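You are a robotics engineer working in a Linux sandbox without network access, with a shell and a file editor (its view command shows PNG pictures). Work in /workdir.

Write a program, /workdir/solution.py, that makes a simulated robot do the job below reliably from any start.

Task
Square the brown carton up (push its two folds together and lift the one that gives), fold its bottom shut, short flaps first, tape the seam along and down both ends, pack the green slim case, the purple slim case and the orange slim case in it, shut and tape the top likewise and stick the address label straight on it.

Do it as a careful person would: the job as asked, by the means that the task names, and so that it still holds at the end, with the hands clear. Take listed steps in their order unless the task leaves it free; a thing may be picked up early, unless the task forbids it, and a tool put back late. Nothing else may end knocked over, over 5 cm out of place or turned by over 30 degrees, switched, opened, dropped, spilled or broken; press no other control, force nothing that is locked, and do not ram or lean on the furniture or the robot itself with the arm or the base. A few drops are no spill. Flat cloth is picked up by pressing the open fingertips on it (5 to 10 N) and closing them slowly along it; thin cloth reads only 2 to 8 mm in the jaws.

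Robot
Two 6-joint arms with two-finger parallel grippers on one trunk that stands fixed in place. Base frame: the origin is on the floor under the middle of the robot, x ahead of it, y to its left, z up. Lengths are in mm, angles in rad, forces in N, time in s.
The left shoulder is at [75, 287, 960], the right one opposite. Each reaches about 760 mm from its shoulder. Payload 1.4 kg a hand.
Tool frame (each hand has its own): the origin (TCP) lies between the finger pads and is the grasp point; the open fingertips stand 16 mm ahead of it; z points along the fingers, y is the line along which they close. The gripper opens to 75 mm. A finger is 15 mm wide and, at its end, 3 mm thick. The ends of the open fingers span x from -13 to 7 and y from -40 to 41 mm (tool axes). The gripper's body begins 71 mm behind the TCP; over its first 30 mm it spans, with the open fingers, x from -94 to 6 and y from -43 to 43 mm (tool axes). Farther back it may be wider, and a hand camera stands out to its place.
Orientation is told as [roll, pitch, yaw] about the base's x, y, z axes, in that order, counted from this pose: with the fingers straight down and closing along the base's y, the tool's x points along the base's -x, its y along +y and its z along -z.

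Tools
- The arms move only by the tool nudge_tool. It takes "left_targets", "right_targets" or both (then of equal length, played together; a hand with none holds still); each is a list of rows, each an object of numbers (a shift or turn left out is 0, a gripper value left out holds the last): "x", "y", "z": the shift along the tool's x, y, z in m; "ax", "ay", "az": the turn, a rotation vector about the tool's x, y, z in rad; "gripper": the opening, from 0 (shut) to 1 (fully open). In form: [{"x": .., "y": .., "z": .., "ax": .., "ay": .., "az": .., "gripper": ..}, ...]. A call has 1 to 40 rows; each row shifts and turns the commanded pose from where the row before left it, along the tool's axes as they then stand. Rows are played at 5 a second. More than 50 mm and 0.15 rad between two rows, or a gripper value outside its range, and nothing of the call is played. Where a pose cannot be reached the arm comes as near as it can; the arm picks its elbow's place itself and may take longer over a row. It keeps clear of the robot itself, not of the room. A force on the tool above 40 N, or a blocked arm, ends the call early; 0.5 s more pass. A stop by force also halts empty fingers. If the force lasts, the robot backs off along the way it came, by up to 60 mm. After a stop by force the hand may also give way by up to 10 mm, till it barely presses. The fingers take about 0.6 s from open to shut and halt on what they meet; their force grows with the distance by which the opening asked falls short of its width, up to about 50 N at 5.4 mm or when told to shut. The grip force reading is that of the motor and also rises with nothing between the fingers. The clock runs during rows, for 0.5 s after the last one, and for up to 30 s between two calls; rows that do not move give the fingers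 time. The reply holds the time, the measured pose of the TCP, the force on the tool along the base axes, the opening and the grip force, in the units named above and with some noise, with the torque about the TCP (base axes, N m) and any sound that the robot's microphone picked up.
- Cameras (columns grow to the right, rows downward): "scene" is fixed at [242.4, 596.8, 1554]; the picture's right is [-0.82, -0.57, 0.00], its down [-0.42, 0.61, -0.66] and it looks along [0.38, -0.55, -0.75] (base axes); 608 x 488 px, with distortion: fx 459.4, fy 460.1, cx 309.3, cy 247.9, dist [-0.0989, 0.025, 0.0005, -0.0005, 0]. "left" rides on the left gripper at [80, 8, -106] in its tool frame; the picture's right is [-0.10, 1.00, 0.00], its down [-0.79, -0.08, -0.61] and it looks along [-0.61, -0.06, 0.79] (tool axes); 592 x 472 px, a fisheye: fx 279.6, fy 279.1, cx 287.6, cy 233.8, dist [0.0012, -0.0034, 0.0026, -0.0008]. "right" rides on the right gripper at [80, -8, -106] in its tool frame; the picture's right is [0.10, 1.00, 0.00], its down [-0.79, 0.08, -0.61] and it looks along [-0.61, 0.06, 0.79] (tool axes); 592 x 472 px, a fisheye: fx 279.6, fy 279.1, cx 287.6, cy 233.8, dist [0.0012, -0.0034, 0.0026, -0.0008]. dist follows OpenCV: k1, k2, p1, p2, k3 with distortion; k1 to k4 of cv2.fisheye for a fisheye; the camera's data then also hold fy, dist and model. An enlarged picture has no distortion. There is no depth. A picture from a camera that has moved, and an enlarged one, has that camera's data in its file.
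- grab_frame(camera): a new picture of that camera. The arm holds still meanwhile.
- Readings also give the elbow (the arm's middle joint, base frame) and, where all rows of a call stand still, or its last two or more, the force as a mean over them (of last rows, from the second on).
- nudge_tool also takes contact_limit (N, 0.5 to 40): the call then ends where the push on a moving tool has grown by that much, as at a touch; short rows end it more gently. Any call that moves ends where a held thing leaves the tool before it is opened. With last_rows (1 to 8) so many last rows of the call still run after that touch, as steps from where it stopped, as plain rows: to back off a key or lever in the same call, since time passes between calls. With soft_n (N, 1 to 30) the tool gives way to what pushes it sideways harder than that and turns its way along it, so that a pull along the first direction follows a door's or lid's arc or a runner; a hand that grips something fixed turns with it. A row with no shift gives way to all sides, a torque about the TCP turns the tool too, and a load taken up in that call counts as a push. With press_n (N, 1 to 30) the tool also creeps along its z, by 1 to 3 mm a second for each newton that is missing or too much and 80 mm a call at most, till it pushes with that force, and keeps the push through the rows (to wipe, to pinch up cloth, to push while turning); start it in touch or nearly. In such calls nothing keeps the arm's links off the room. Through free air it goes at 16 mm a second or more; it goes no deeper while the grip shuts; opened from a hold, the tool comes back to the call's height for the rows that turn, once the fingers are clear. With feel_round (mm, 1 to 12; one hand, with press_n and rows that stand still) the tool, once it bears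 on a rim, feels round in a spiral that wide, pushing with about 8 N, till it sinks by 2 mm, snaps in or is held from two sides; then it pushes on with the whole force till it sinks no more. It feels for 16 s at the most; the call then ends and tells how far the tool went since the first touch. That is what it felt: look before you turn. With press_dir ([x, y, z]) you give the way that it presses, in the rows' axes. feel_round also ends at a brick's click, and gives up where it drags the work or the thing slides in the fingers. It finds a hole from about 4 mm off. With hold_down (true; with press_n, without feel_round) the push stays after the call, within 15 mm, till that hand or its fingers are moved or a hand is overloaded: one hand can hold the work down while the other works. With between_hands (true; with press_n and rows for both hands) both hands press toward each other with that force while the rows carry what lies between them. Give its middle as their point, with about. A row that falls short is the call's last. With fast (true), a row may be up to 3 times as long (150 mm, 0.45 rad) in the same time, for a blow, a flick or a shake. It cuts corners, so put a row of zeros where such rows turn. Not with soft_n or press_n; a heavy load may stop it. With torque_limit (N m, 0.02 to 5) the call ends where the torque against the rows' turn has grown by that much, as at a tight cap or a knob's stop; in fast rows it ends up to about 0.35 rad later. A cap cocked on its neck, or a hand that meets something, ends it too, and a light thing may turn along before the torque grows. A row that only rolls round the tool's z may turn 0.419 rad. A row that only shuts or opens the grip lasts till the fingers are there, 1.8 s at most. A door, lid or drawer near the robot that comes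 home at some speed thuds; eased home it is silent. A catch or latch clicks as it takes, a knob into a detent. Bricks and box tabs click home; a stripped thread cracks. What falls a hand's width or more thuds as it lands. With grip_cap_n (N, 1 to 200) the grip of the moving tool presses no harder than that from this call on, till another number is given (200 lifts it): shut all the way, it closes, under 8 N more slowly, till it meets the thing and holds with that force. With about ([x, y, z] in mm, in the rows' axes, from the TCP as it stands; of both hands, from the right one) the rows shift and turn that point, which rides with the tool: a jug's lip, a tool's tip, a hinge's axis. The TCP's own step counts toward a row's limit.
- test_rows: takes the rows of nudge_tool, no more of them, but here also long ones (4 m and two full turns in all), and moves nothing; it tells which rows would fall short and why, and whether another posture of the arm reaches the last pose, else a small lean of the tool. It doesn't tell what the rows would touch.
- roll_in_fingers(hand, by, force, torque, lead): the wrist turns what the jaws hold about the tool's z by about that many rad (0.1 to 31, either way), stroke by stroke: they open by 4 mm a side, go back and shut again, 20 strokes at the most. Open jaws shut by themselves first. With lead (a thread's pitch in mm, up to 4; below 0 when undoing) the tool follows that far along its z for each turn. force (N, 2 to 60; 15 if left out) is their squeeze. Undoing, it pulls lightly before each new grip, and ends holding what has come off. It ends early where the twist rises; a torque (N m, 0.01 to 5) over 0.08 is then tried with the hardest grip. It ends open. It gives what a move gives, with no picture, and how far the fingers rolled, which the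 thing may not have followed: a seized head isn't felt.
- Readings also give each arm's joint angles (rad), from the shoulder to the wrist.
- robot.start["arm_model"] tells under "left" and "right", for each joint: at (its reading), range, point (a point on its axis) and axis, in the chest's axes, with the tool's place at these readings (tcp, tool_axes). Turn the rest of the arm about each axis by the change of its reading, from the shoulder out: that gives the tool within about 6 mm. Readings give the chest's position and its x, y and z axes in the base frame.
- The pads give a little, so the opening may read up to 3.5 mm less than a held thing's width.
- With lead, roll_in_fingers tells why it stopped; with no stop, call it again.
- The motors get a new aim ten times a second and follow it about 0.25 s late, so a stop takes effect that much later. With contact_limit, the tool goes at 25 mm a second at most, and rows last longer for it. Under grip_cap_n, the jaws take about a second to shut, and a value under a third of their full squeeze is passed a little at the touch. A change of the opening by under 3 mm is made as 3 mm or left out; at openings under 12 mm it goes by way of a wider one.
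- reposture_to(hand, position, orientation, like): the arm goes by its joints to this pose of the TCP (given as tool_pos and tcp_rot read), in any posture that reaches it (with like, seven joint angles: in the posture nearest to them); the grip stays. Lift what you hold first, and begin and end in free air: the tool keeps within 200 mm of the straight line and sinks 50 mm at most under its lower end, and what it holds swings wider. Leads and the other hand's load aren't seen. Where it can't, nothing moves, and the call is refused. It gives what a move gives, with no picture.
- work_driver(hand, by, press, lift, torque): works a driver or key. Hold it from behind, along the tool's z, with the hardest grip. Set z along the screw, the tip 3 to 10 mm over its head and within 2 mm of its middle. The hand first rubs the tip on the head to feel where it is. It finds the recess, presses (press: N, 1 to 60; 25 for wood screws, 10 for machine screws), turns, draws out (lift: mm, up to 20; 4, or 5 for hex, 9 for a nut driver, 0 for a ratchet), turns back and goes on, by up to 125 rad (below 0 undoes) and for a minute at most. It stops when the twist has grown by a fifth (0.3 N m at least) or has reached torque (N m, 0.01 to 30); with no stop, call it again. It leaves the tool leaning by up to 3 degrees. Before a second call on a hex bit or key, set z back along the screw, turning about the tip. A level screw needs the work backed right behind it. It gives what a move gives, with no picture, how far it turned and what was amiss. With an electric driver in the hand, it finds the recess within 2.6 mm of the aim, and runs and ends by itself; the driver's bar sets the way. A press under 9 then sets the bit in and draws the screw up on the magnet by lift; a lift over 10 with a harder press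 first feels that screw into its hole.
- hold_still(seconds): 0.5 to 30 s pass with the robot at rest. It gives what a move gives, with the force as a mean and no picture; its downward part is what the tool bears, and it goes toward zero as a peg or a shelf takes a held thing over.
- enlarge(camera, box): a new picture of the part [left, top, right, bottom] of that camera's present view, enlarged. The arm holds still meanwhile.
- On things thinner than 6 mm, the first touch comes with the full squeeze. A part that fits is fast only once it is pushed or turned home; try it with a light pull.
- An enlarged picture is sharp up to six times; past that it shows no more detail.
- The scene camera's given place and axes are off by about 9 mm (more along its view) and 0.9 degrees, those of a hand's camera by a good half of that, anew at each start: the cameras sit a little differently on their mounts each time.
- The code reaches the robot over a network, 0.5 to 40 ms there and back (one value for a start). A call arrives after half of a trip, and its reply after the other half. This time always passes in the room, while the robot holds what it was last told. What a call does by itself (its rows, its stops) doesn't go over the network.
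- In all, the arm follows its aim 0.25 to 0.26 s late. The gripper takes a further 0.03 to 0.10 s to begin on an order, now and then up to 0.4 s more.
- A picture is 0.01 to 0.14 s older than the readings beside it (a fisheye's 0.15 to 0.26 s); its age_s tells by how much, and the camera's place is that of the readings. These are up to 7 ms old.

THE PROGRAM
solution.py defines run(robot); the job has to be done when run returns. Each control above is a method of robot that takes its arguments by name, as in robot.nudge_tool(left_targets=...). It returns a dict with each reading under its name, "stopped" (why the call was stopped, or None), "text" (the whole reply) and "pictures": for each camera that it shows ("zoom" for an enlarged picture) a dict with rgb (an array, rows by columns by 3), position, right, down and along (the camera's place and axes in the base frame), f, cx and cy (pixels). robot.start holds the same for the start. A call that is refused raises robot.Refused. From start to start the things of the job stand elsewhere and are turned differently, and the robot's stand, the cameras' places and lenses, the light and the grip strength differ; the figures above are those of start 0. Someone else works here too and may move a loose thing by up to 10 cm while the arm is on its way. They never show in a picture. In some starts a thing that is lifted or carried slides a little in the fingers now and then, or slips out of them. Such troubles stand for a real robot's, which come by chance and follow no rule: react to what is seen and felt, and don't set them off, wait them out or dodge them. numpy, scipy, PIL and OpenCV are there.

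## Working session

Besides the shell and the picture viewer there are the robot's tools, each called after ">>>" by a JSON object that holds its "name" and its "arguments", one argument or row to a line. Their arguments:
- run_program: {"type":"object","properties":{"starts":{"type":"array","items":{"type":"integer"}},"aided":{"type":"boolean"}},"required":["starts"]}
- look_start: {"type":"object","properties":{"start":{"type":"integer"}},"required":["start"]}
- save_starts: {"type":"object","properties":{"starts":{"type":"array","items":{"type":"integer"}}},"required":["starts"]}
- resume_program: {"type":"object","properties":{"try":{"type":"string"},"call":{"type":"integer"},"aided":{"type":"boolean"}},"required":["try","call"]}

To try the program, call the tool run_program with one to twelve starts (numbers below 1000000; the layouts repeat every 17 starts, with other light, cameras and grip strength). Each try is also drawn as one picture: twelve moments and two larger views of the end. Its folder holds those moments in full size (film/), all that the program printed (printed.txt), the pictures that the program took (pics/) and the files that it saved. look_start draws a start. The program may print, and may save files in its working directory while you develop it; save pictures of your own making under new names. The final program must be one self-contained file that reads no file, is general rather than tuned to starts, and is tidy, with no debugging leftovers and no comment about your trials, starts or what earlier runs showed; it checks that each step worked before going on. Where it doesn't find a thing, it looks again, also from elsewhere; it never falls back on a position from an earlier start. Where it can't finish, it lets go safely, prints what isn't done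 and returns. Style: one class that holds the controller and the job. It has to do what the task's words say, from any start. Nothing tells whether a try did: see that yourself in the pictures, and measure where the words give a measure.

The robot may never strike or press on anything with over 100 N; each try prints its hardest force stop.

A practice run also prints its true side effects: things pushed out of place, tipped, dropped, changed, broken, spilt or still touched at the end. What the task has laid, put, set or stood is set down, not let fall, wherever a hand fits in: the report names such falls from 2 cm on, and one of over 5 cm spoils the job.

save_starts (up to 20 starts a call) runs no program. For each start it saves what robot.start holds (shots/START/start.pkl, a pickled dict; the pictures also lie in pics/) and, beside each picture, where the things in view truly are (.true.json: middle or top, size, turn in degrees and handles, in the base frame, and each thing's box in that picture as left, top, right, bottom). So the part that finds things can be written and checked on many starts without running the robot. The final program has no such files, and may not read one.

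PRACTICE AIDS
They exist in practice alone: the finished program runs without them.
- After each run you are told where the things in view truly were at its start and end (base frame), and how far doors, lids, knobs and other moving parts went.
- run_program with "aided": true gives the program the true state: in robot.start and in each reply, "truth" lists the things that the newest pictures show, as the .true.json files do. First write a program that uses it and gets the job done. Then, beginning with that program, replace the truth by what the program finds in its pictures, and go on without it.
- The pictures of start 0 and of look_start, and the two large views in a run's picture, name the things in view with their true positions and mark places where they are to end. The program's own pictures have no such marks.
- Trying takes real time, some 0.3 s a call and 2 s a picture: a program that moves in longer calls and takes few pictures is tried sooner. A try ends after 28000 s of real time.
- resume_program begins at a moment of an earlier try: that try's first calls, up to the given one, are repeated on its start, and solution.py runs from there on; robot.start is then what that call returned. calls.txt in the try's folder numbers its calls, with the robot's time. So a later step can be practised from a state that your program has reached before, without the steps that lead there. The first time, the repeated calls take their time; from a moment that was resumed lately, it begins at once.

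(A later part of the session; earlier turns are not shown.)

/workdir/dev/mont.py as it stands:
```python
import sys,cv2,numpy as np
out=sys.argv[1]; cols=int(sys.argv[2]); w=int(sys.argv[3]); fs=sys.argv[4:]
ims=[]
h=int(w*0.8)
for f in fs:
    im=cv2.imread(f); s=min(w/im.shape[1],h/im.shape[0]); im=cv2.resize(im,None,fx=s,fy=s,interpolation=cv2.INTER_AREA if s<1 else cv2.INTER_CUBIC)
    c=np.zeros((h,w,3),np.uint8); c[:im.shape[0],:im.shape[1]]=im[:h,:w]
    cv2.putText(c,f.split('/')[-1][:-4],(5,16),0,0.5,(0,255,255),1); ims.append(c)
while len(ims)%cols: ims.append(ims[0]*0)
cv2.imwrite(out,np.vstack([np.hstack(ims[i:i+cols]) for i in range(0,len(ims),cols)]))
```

View /workdir/runs/124_start100/film.png

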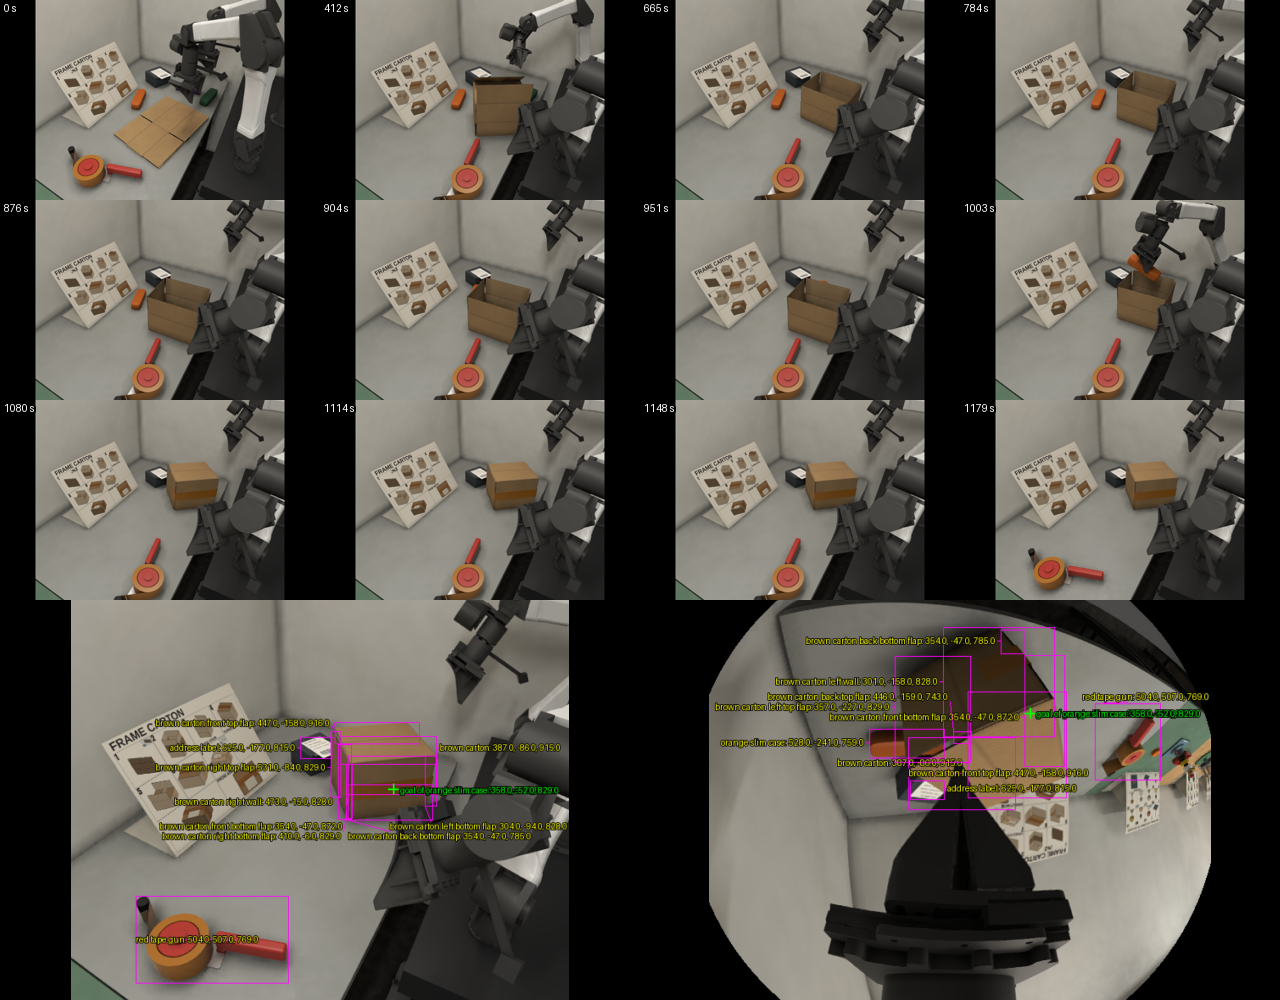

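```bash
cd /workdir; for r in "100 690 742" "97 478 500" "87 735 765"; do set -- $r; echo "== $1"; awk -v a=$2 -v b=$3 '$1>=a&&$1<=b{printf "%s:%s:%s ",$1,$2,substr($4,1,4)}' runs/124_start$1/calls.txt; echo; ls runs/124_start$1/pics | grep png | awk -F_ -v a=$2 -v b=$3 '$1>=a&&$1<=b{printf "%s ",$0}'; echo; done; cat runs/124_start100/pics/$(ls runs/124_start100/pics | grep json | tail -1) | head -c 600
```

```text
== 100
690:981.0:grab 691:981.5:grab 692:981.5:grab 693:981.5:grab 694:986.9:nudg 695:987.0:grab 696:987.0:grab 697:987.0:grab 698:989.3:nudg 699:990.6:nudg 700:991.6:nudg 701:994.2:nudg 702:996.1:nudg 703:1000.5:nudg 704:1003.1:nudg 705:1003.1:grab 706:1003.1:grab 707:1005.8:nudg 708:1007.9:nudg 709:1008.9:nudg 710:1011.2:nudg 711:1012.7:nudg 712:1014.5:nudg 713:1018.2:nudg 714:1019.9:nudg 715:1021.4:hold 716:1023.0:nudg 717:1023.9:nudg 718:1025.5:nudg 719:1026.7:nudg 720:1027.8:nudg 721:1028.5:repo 722:1033.7:nudg 723:1037.0:nudg 724:1039.0:nudg 725:1040.7:nudg 726:1045.0:nudg 727:1045.8:repo 728:1045.8:grab 729:1045.8:grab 730:1045.8:grab 731:1046.4:grab 732:1046.5:grab 733:1046.5:grab 734:1052.4:nudg 735:1052.4:grab 736:1052.4:grab 737:1052.5:grab 738:1055.3:nudg 739:1061.8:nudg 740:1063.3:hold 741:1065.0:nudg 742:1066.8:nudg 
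697_left.png 698_right.png 699_scene.png 700_left.png 701_right.png 702_scene.png 703_left.png 704_right.png 705_scene.png 707_left.png 708_right.png 709_scene.png 722_left.png 723_right.png 724_scene.png 725_left.png 726_right.png 727_scene.png 729_left.png 730_right.png 731_scene.png 739_scene.png 740_left.png 
== 97
478:732.7:grab 479:733.2:grab 480:733.2:grab 481:733.2:grab 482:737.1:nudg 483:737.1:grab 484:737.2:grab 485:737.2:grab 486:739.5:nudg 487:740.8:nudg 488:743.5:nudg 489:745.5:nudg 490:749.4:nudg 491:752.0:nudg 492:752.0:grab 493:752.0:grab 494:755.3:nudg 495:757.9:nudg 496:759.4:hold 497:760.9:nudg 498:763.7:nudg 499:765.2:nudg 500:766.3:nudg 
478_left.png 479_right.png 480_scene.png 489_scene.png 490_left.png 
== 87
735:1046.2:nudg 736:1051.8:nudg 737:1052.5:repo 738:1053.2:repo 739:1053.2:grab 740:1053.2:grab 741:1053.2:grab 742:1053.8:grab 743:1053.9:grab 744:1053.9:grab 745:1058.9:nudg 746:1060.0:nudg 747:1060.9:nudg 748:1062.4:nudg 749:1063.3:nudg 750:1064.6:nudg 751:1065.9:nudg 752:1067.2:nudg 753:1068.5:nudg 754:1069.9:nudg 755:1071.2:nudg 756:1072.5:nudg 757:1073.8:nudg 758:1074.9:nudg 759:1076.0:nudg 760:1086.5:hold 761:1091.6:nudg 762:1091.6:grab 763:1091.7:grab 764:1091.7:grab 765:1096.8:nudg 
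738_right.png 741_left.png 742_right.png 743_scene.png 744_left.png 745_right.png 746_scene.png 747_left.png 748_right.png 749_scene.png 750_left.png 751_right.png 752_scene.png 754_left.png 755_right.png 756_scene.png 
{"position": [132.4, 758.4, 1391.8], "right": [-0.8854, -0.4648, 0.0], "down": [-0.2765, 0.5266, -0.8039], "along": [0.3737, -0.7117, -0.5948], "f": 472.2, "cx": 309.3, "cy": 247.9, "fy": 473.0, "dist": [-0.0989, 0.025, 0.0005, -0.0005, 0], "model": "radial", "age_s": 0.046}
```

```bash
cd /workdir; ls runs/124_start97/pics | grep png | awk -F_ '$1>=440&&$1<=520{printf "%s ",$0}'; echo; ls runs/124_start97/film; python3 dev/mont.py dev/a.png 3 600 $(ls runs/124_start97/pics/*.png | awk -F/ '{split($4,a,"_"); if(a[1]>=479&&a[1]<=512) print}' | head -9)
```

```text
449_left.png 450_right.png 451_scene.png 452_left.png 453_right.png 454_scene.png 456_right.png 457_scene.png 460_left.png 461_right.png 462_scene.png 465_right.png 468_left.png 469_right.png 470_scene.png 471_left.png 472_right.png 473_scene.png 474_left.png 475_right.png 476_scene.png 478_left.png 479_right.png 480_scene.png 489_scene.png 490_left.png 504_right.png 507_left.png 508_right.png 509_scene.png 510_left.png 511_right.png 512_scene.png 513_left.png 514_right.png 515_scene.png 517_left.png 518_right.png 519_scene.png 
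00_0s.png
01_143s.png
02_361s.png
03_483s.png
04_626s.png
05_681s.png
06_737s.png
07_829s.png
08_846s.png
09_881s.png
10_911s.png
11_941s.png
```

View /workdir/dev/a.png

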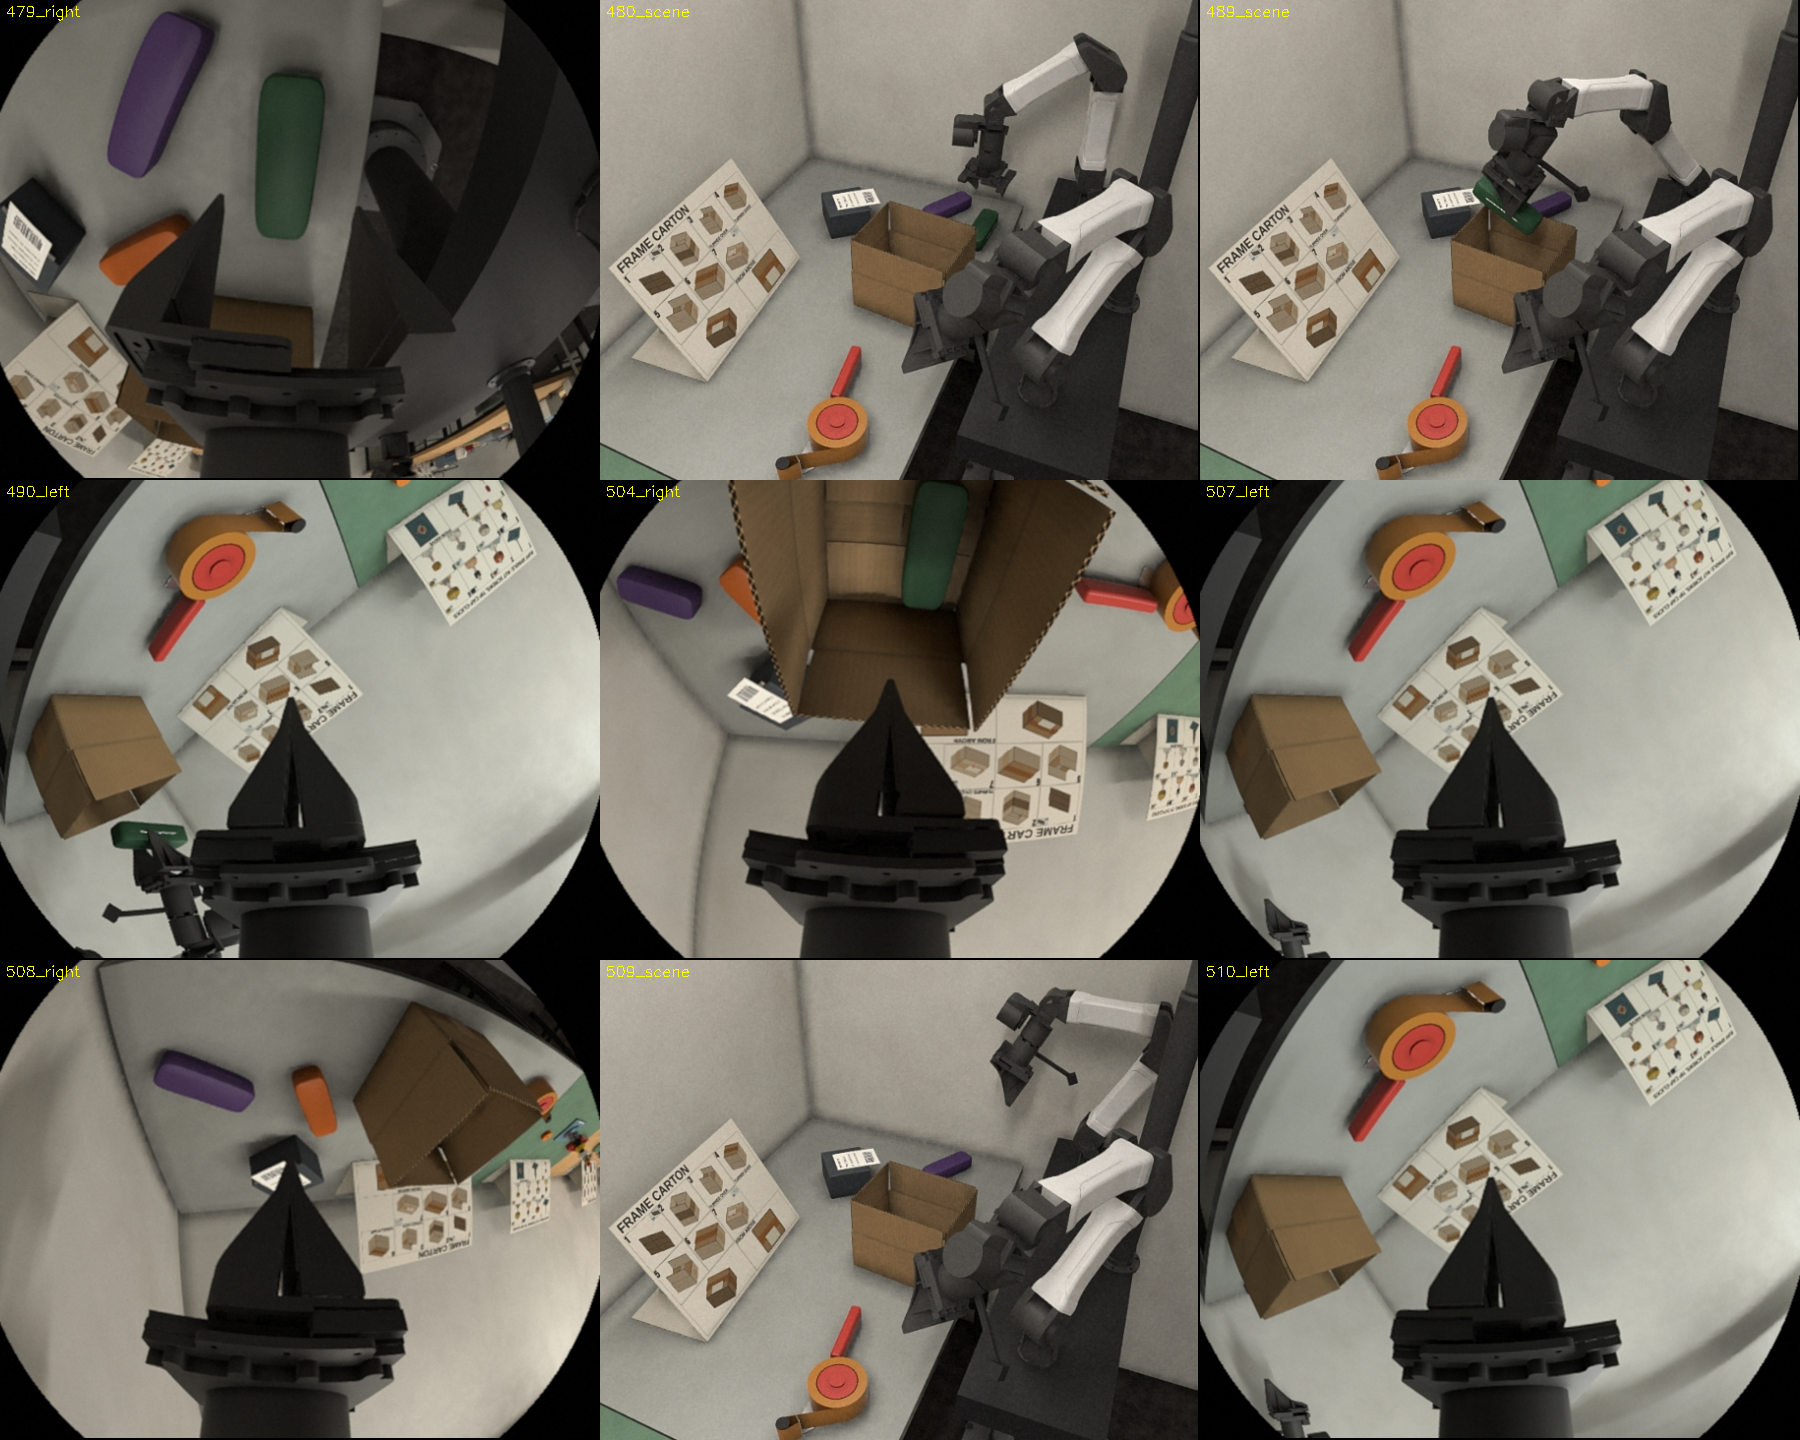

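```bash
cd /workdir; ls; cat src/90_pack.py
```

```text
core.py
dev
log.txt
pics
runs
shots
solution.py
src
start0

    # ---- Turning the carton over and packing it ----

    def turn_over(self):
        """Pinches the long walls under the carton's centre of weight and lifts, so that it swings onto its bottom."""
        pinched = self.pinched
        first = self.come_to(lambda: self.find_carton(SHUT)[[0, 1, 3]], lambda found: pinched(found, -16, 200, 55))
        last = self.packing
        self.together(pinched(first, -16, 102, 30), pinched(first, -16, 102, 10))
        self.settle(*HANDS, within=2.5)
        self.together(pinched(first, -16, 102, 0, 2), pinched(first, -16, 102, 0, 9), step=5)
        self.require(abs(length(self.point('left') - self.point('right')) - 180) < 12, 'the fingertips missed the walls')
        for height in (130, 160, 190):
            self.together(pinched(first, -16, height, 0, 9), step=8, rest=2)
            self.require(length(self.point('left') - self.point('right')) > 168, 'the fingertips slid off the walls')
        self.together(pinched((first + last) / 2, -22, 190, 0, 9), pinched(last, -30, 180, 0, 9), step=8, swing=3, rest=4)
        self.together(*(pinched(last, along, height, 0, 9) for along, height in ((-30, 135), (-8, 112), (16, 84))), step=6)
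        self.together(pinched(last, 16, 86, 0, 1), pinched(last, 16, 95, 35), pinched(last, 0, 210, 60), step=15)
        self.park(*HANDS)
        self.places['carton'] = vec(*last[:2], self.table + 52.3, last[2], 90, 0, 0, 0, 0)

    def tape_is_up(self):
        return np.median(self.see_tape(np.r_[self.box()[0][:2], self.table + 189])[1]) > .25

    def set_upright(self):
        """Turns the carton onto its taped bottom, from whichever side it stands or lies on."""
        if not self.lies_open(90):
            self.places['carton'][[2, 4]] = self.table + 136.5, 0
            self.find_carton(SHUT)
            if self.tape_is_up():
                self.turn_over()
        if self.lies_open(90):
            self.stand_up()
        self.places['carton'][[2, 4]] = self.table + 52.3, 90
        self.find_carton(OPEN)
        self.require(not self.tape_is_up(), 'the carton did not turn over')

    def on_case(self, place, height=0., grip=None, along=22, least=0):
        """The right hand on a lying case, leaned toward its shoulder no more than it has to be."""
        middle, ahead, _ = axes_of(place)
        middle[2] = self.table + 16 + height
        back = unit((60 - middle[0], -300 - middle[1], 0))
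        ahead *= np.sign(ahead @ (.6 * back - Y))
        return self.roomiest('right', [Aim(middle + along * ahead, leaned(ahead, lean * back), TIP, grip=grip)
                                       for lean in range(least, 46, 2)], .05)

    def is_at_hand(self, place, leeway=0):
        """Whether the upright hand reaches a case here, clear of the label's feeder and of the carton being packed."""
        aim, carton = self.on_case(place, 0, 68), vec(*self.packing[:2], self.table + 52.3, self.packing[2])
        return aim.R[2, 2] < -cos(7 + leeway) and self.clearance('right', aim, 'address label', carton=carton) > 6 - leeway

    def draw_case(self, name):
        """Draws a case by one fingertip toward the right shoulder and past the carton, which makes way if need be."""

        def on_top(place, height=0.):
            return self.on_case(place, 22 + height, 0, 0, 16)

        self.find_carton()
        if min(self.clearance('right', on_top(self.places[name], height), 'carton') for height in (0, 90)) < 10:
            self.bring(self.packing + (0, 90, 0))
        place = self.come_to(lambda: self.find(name), lambda found: {'right': on_top(found, 90)})
        way = unit((60 - place[0], -300 - place[1] - 3 * max(place[1] + 190 - self.packing[1], 0), 0, 0))
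        place = place - 4 * way
        self.go('right', on_top(place, 12))
        self.settle('right', within=3)
        self.touch({'right': on_top(place, -4)}, -UP, 5)
        self.places[name] = place + way * np.clip(self.reach_to(place) - 470, 45, 110)
        goal = on_top(self.places[name], self.point('right')[2] - self.table - 38)
        self.go('right', shifted(goal, force=2 * way[:3] - 5 * UP), step=8)
        self.lift_off('right', by=100 * UP)
        self.park('right')

    @staticmethod
    def reach_to(place):
        return length(place[:2] - (60, -300))

    def in_carton(self, aside, height, grip=None):
        """The right hand's fingertips at this height over the table, its body clear of the carton's flaps."""
        middle, u, v = self.box()
        pitch, ahead = (np.interp(height, (70, 120, 170, 220), column) for column in ((-2, 3, 13, 20), (-7, -2, 8, 8)))
        middle[2] = self.table + height
        lean = np.interp(aside, (-36, -10, 10, 38), (12, 0, 0, -7))
        return self.roomiest('right', [Aim(middle + ahead * u + aside * v, leaned(-u, lean * v - (pitch + more) * u), grip=grip)
                                       for more in range(0, 16, 2)], .03)

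    def take_case(self, name):
        for _ in range(6):
            if self.is_at_hand(self.find(name)):
                break
            self.draw_case(name)
        self.bring(self.packing, 25)
        place = self.come_to(lambda: self.find(name), lambda found: {'right': self.on_case(found, 110, 68)})
        self.require(self.is_at_hand(place, 6), f'the {name} lies out of reach')
        self.straddle('right', self.on_case(place, 35, 68), self.on_case(place, 0, 68), name)
        self.grip(['right'], 0, 25)
        self.require(33 < self.opening('right') < 58, f'the hand missed the {name}')
        self.held['right'] = name
        self.go('right', self.on_case(place, 30), self.on_case(place, 90), step=15)

    def put_case_back(self, name):
        place = self.places[name]
        self.go('right', self.on_case(place, 120), by_joints=True)
        self.go('right', self.on_case(place, 25), self.on_case(place, -2), step=10)
        self.grip(['right'], 68)
        self.go('right', self.on_case(place, 110))

    def put_case(self, name, aside):
        """Lowers the held case to the carton's floor, or else onto the cases that lie there, and lets it go."""
        _, u, v = self.box()
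        self.go('right', shifted(self.in_carton(0, 255), -200 * v - 40 * u), by_joints=True)
        self.go('right', self.in_carton(0, 255))
        earlier = self.places['carton']
        if (abs(self.find_carton(cameras=('scene', 'left')) - earlier)[:4] < (8, 8, 1, 3)).all():
            self.places['carton'] = earlier
        for heights in (255, 220, 170), (120, 80):
            self.go('right', *(self.in_carton(aside, height) for height in heights), step=15)
            self.settle('right', within=3)
            self.require(self.has_arrived('right', 10), f'the {name} met the carton')
        for nudge in (0, 5, -5, 10, -10, 0):
            self.go('right', self.in_carton(aside + nudge, 62), self.in_carton(aside + nudge, 40), step=6)
            if self.point('right')[2] < self.table + 51:
                self.go('right', self.in_carton(aside + nudge, 21), step=6)
            if self.point('right')[2] < self.table + 38:
                break
        self.require(self.point('right')[2] < self.table + 72, f'the {name} did not go into the carton')
        self.held['right'] = None
        self.aim_here('right')
        self.grip(['right'], self.opening('right') + 11 if len(self.packed) < 2 else max(self.opening('right') + 5, 52))
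        self.leave_carton()
        self.grip(['right'], 0, 25)
        if self.opening('right') > 20:
            self.held['right'] = name
            raise RuntimeError(f'the {name} stuck in the fingers')

    def leave_carton(self):
        """Takes the right hand up out of the carton, if it is in it."""
        along, aside, _ = self.on_carton('right')
        heights = [height for height in (62, 120, 170, 220) if self.table + height > self.point('right')[2]]
        if abs(along) < 100 and abs(aside) < 75 and heights:
            self.go('right', *(self.in_carton(aside, height, None if self.held['right'] or height < 100 else 0)
                               for height in heights), step=14)

    def look_inside(self):
        """Notes which cases lie on the carton's floor, and how far to the left of its middle."""
        self.go('right', self.in_carton(0, 255, 0), by_joints=True)
        self.go('right', self.in_carton(0, 225), rest=2)
        shot, (middle, u, v) = self.look('right'), self.box()
        starts = [np.r_[(middle + 15 * u + aside * v)[:2], self.table + 7, self.places['carton'][3]] for aside in (-55, 0, 55)]
        for name in CASES:
            place, quality = max((fit([shot], THINGS[name][0], case_shape, start, (8, 8, 0, 4), 130) for start in starts),
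                                 key=lambda found: found[1])
            if quality > .4 and (abs((place[:3] - middle) @ np.c_[u, v]) < (70, 85)).all():
                self.packed[name] = (place[:3] - middle) @ v
        return sorted(self.packed.values())

    def spread_cases(self, aside):
        """Goes down beside the packed cases and opens the fingers in the middle, which pushes the cases to the walls."""
        self.go('right', *(self.in_carton(aside, height, 0) for height in (170, 120, 55)))
        self.settle('right', within=2)
        self.go('right', self.in_carton(aside, 19), step=8)
        self.require(self.point('right')[2] < self.table + 34, 'the fingers found no gap between the cases')
        self.go('right', *(self.in_carton(0, 21, opening) for opening in (20, 35, 48, 56)), rest=4)
        self.grip(['right'], 45)
        self.leave_carton()

    def pack(self):
        """Lays a case along each long wall and the third one between them."""
        self.bring(self.packing)
        spreads = 0
        for _ in range(7):
            taken = self.look_inside()
            if len(taken) == 3:
                return self.park('right')
            if spreads < 2 and len(taken) == 2 and 62 < taken[1] - taken[0] < 111:
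                self.spread_cases(np.mean(taken))
                spreads += 1
            elif spreads < 2 and len(taken) == 1 and abs(taken[0]) < 24:
                self.spread_cases(-36 if taken[0] > 0 else 38)
                spreads += 1
            else:
                name = min(set(CASES) - set(self.packed), key=lambda name: self.reach_to(self.places[name]))
                self.park('right')
                self.take_case(name)
                self.put_case(name, np.mean(taken) if len(taken) == 2 else -36 if taken and taken[0] > 0 else 38)
        raise RuntimeError('the cases did not all go in')
```

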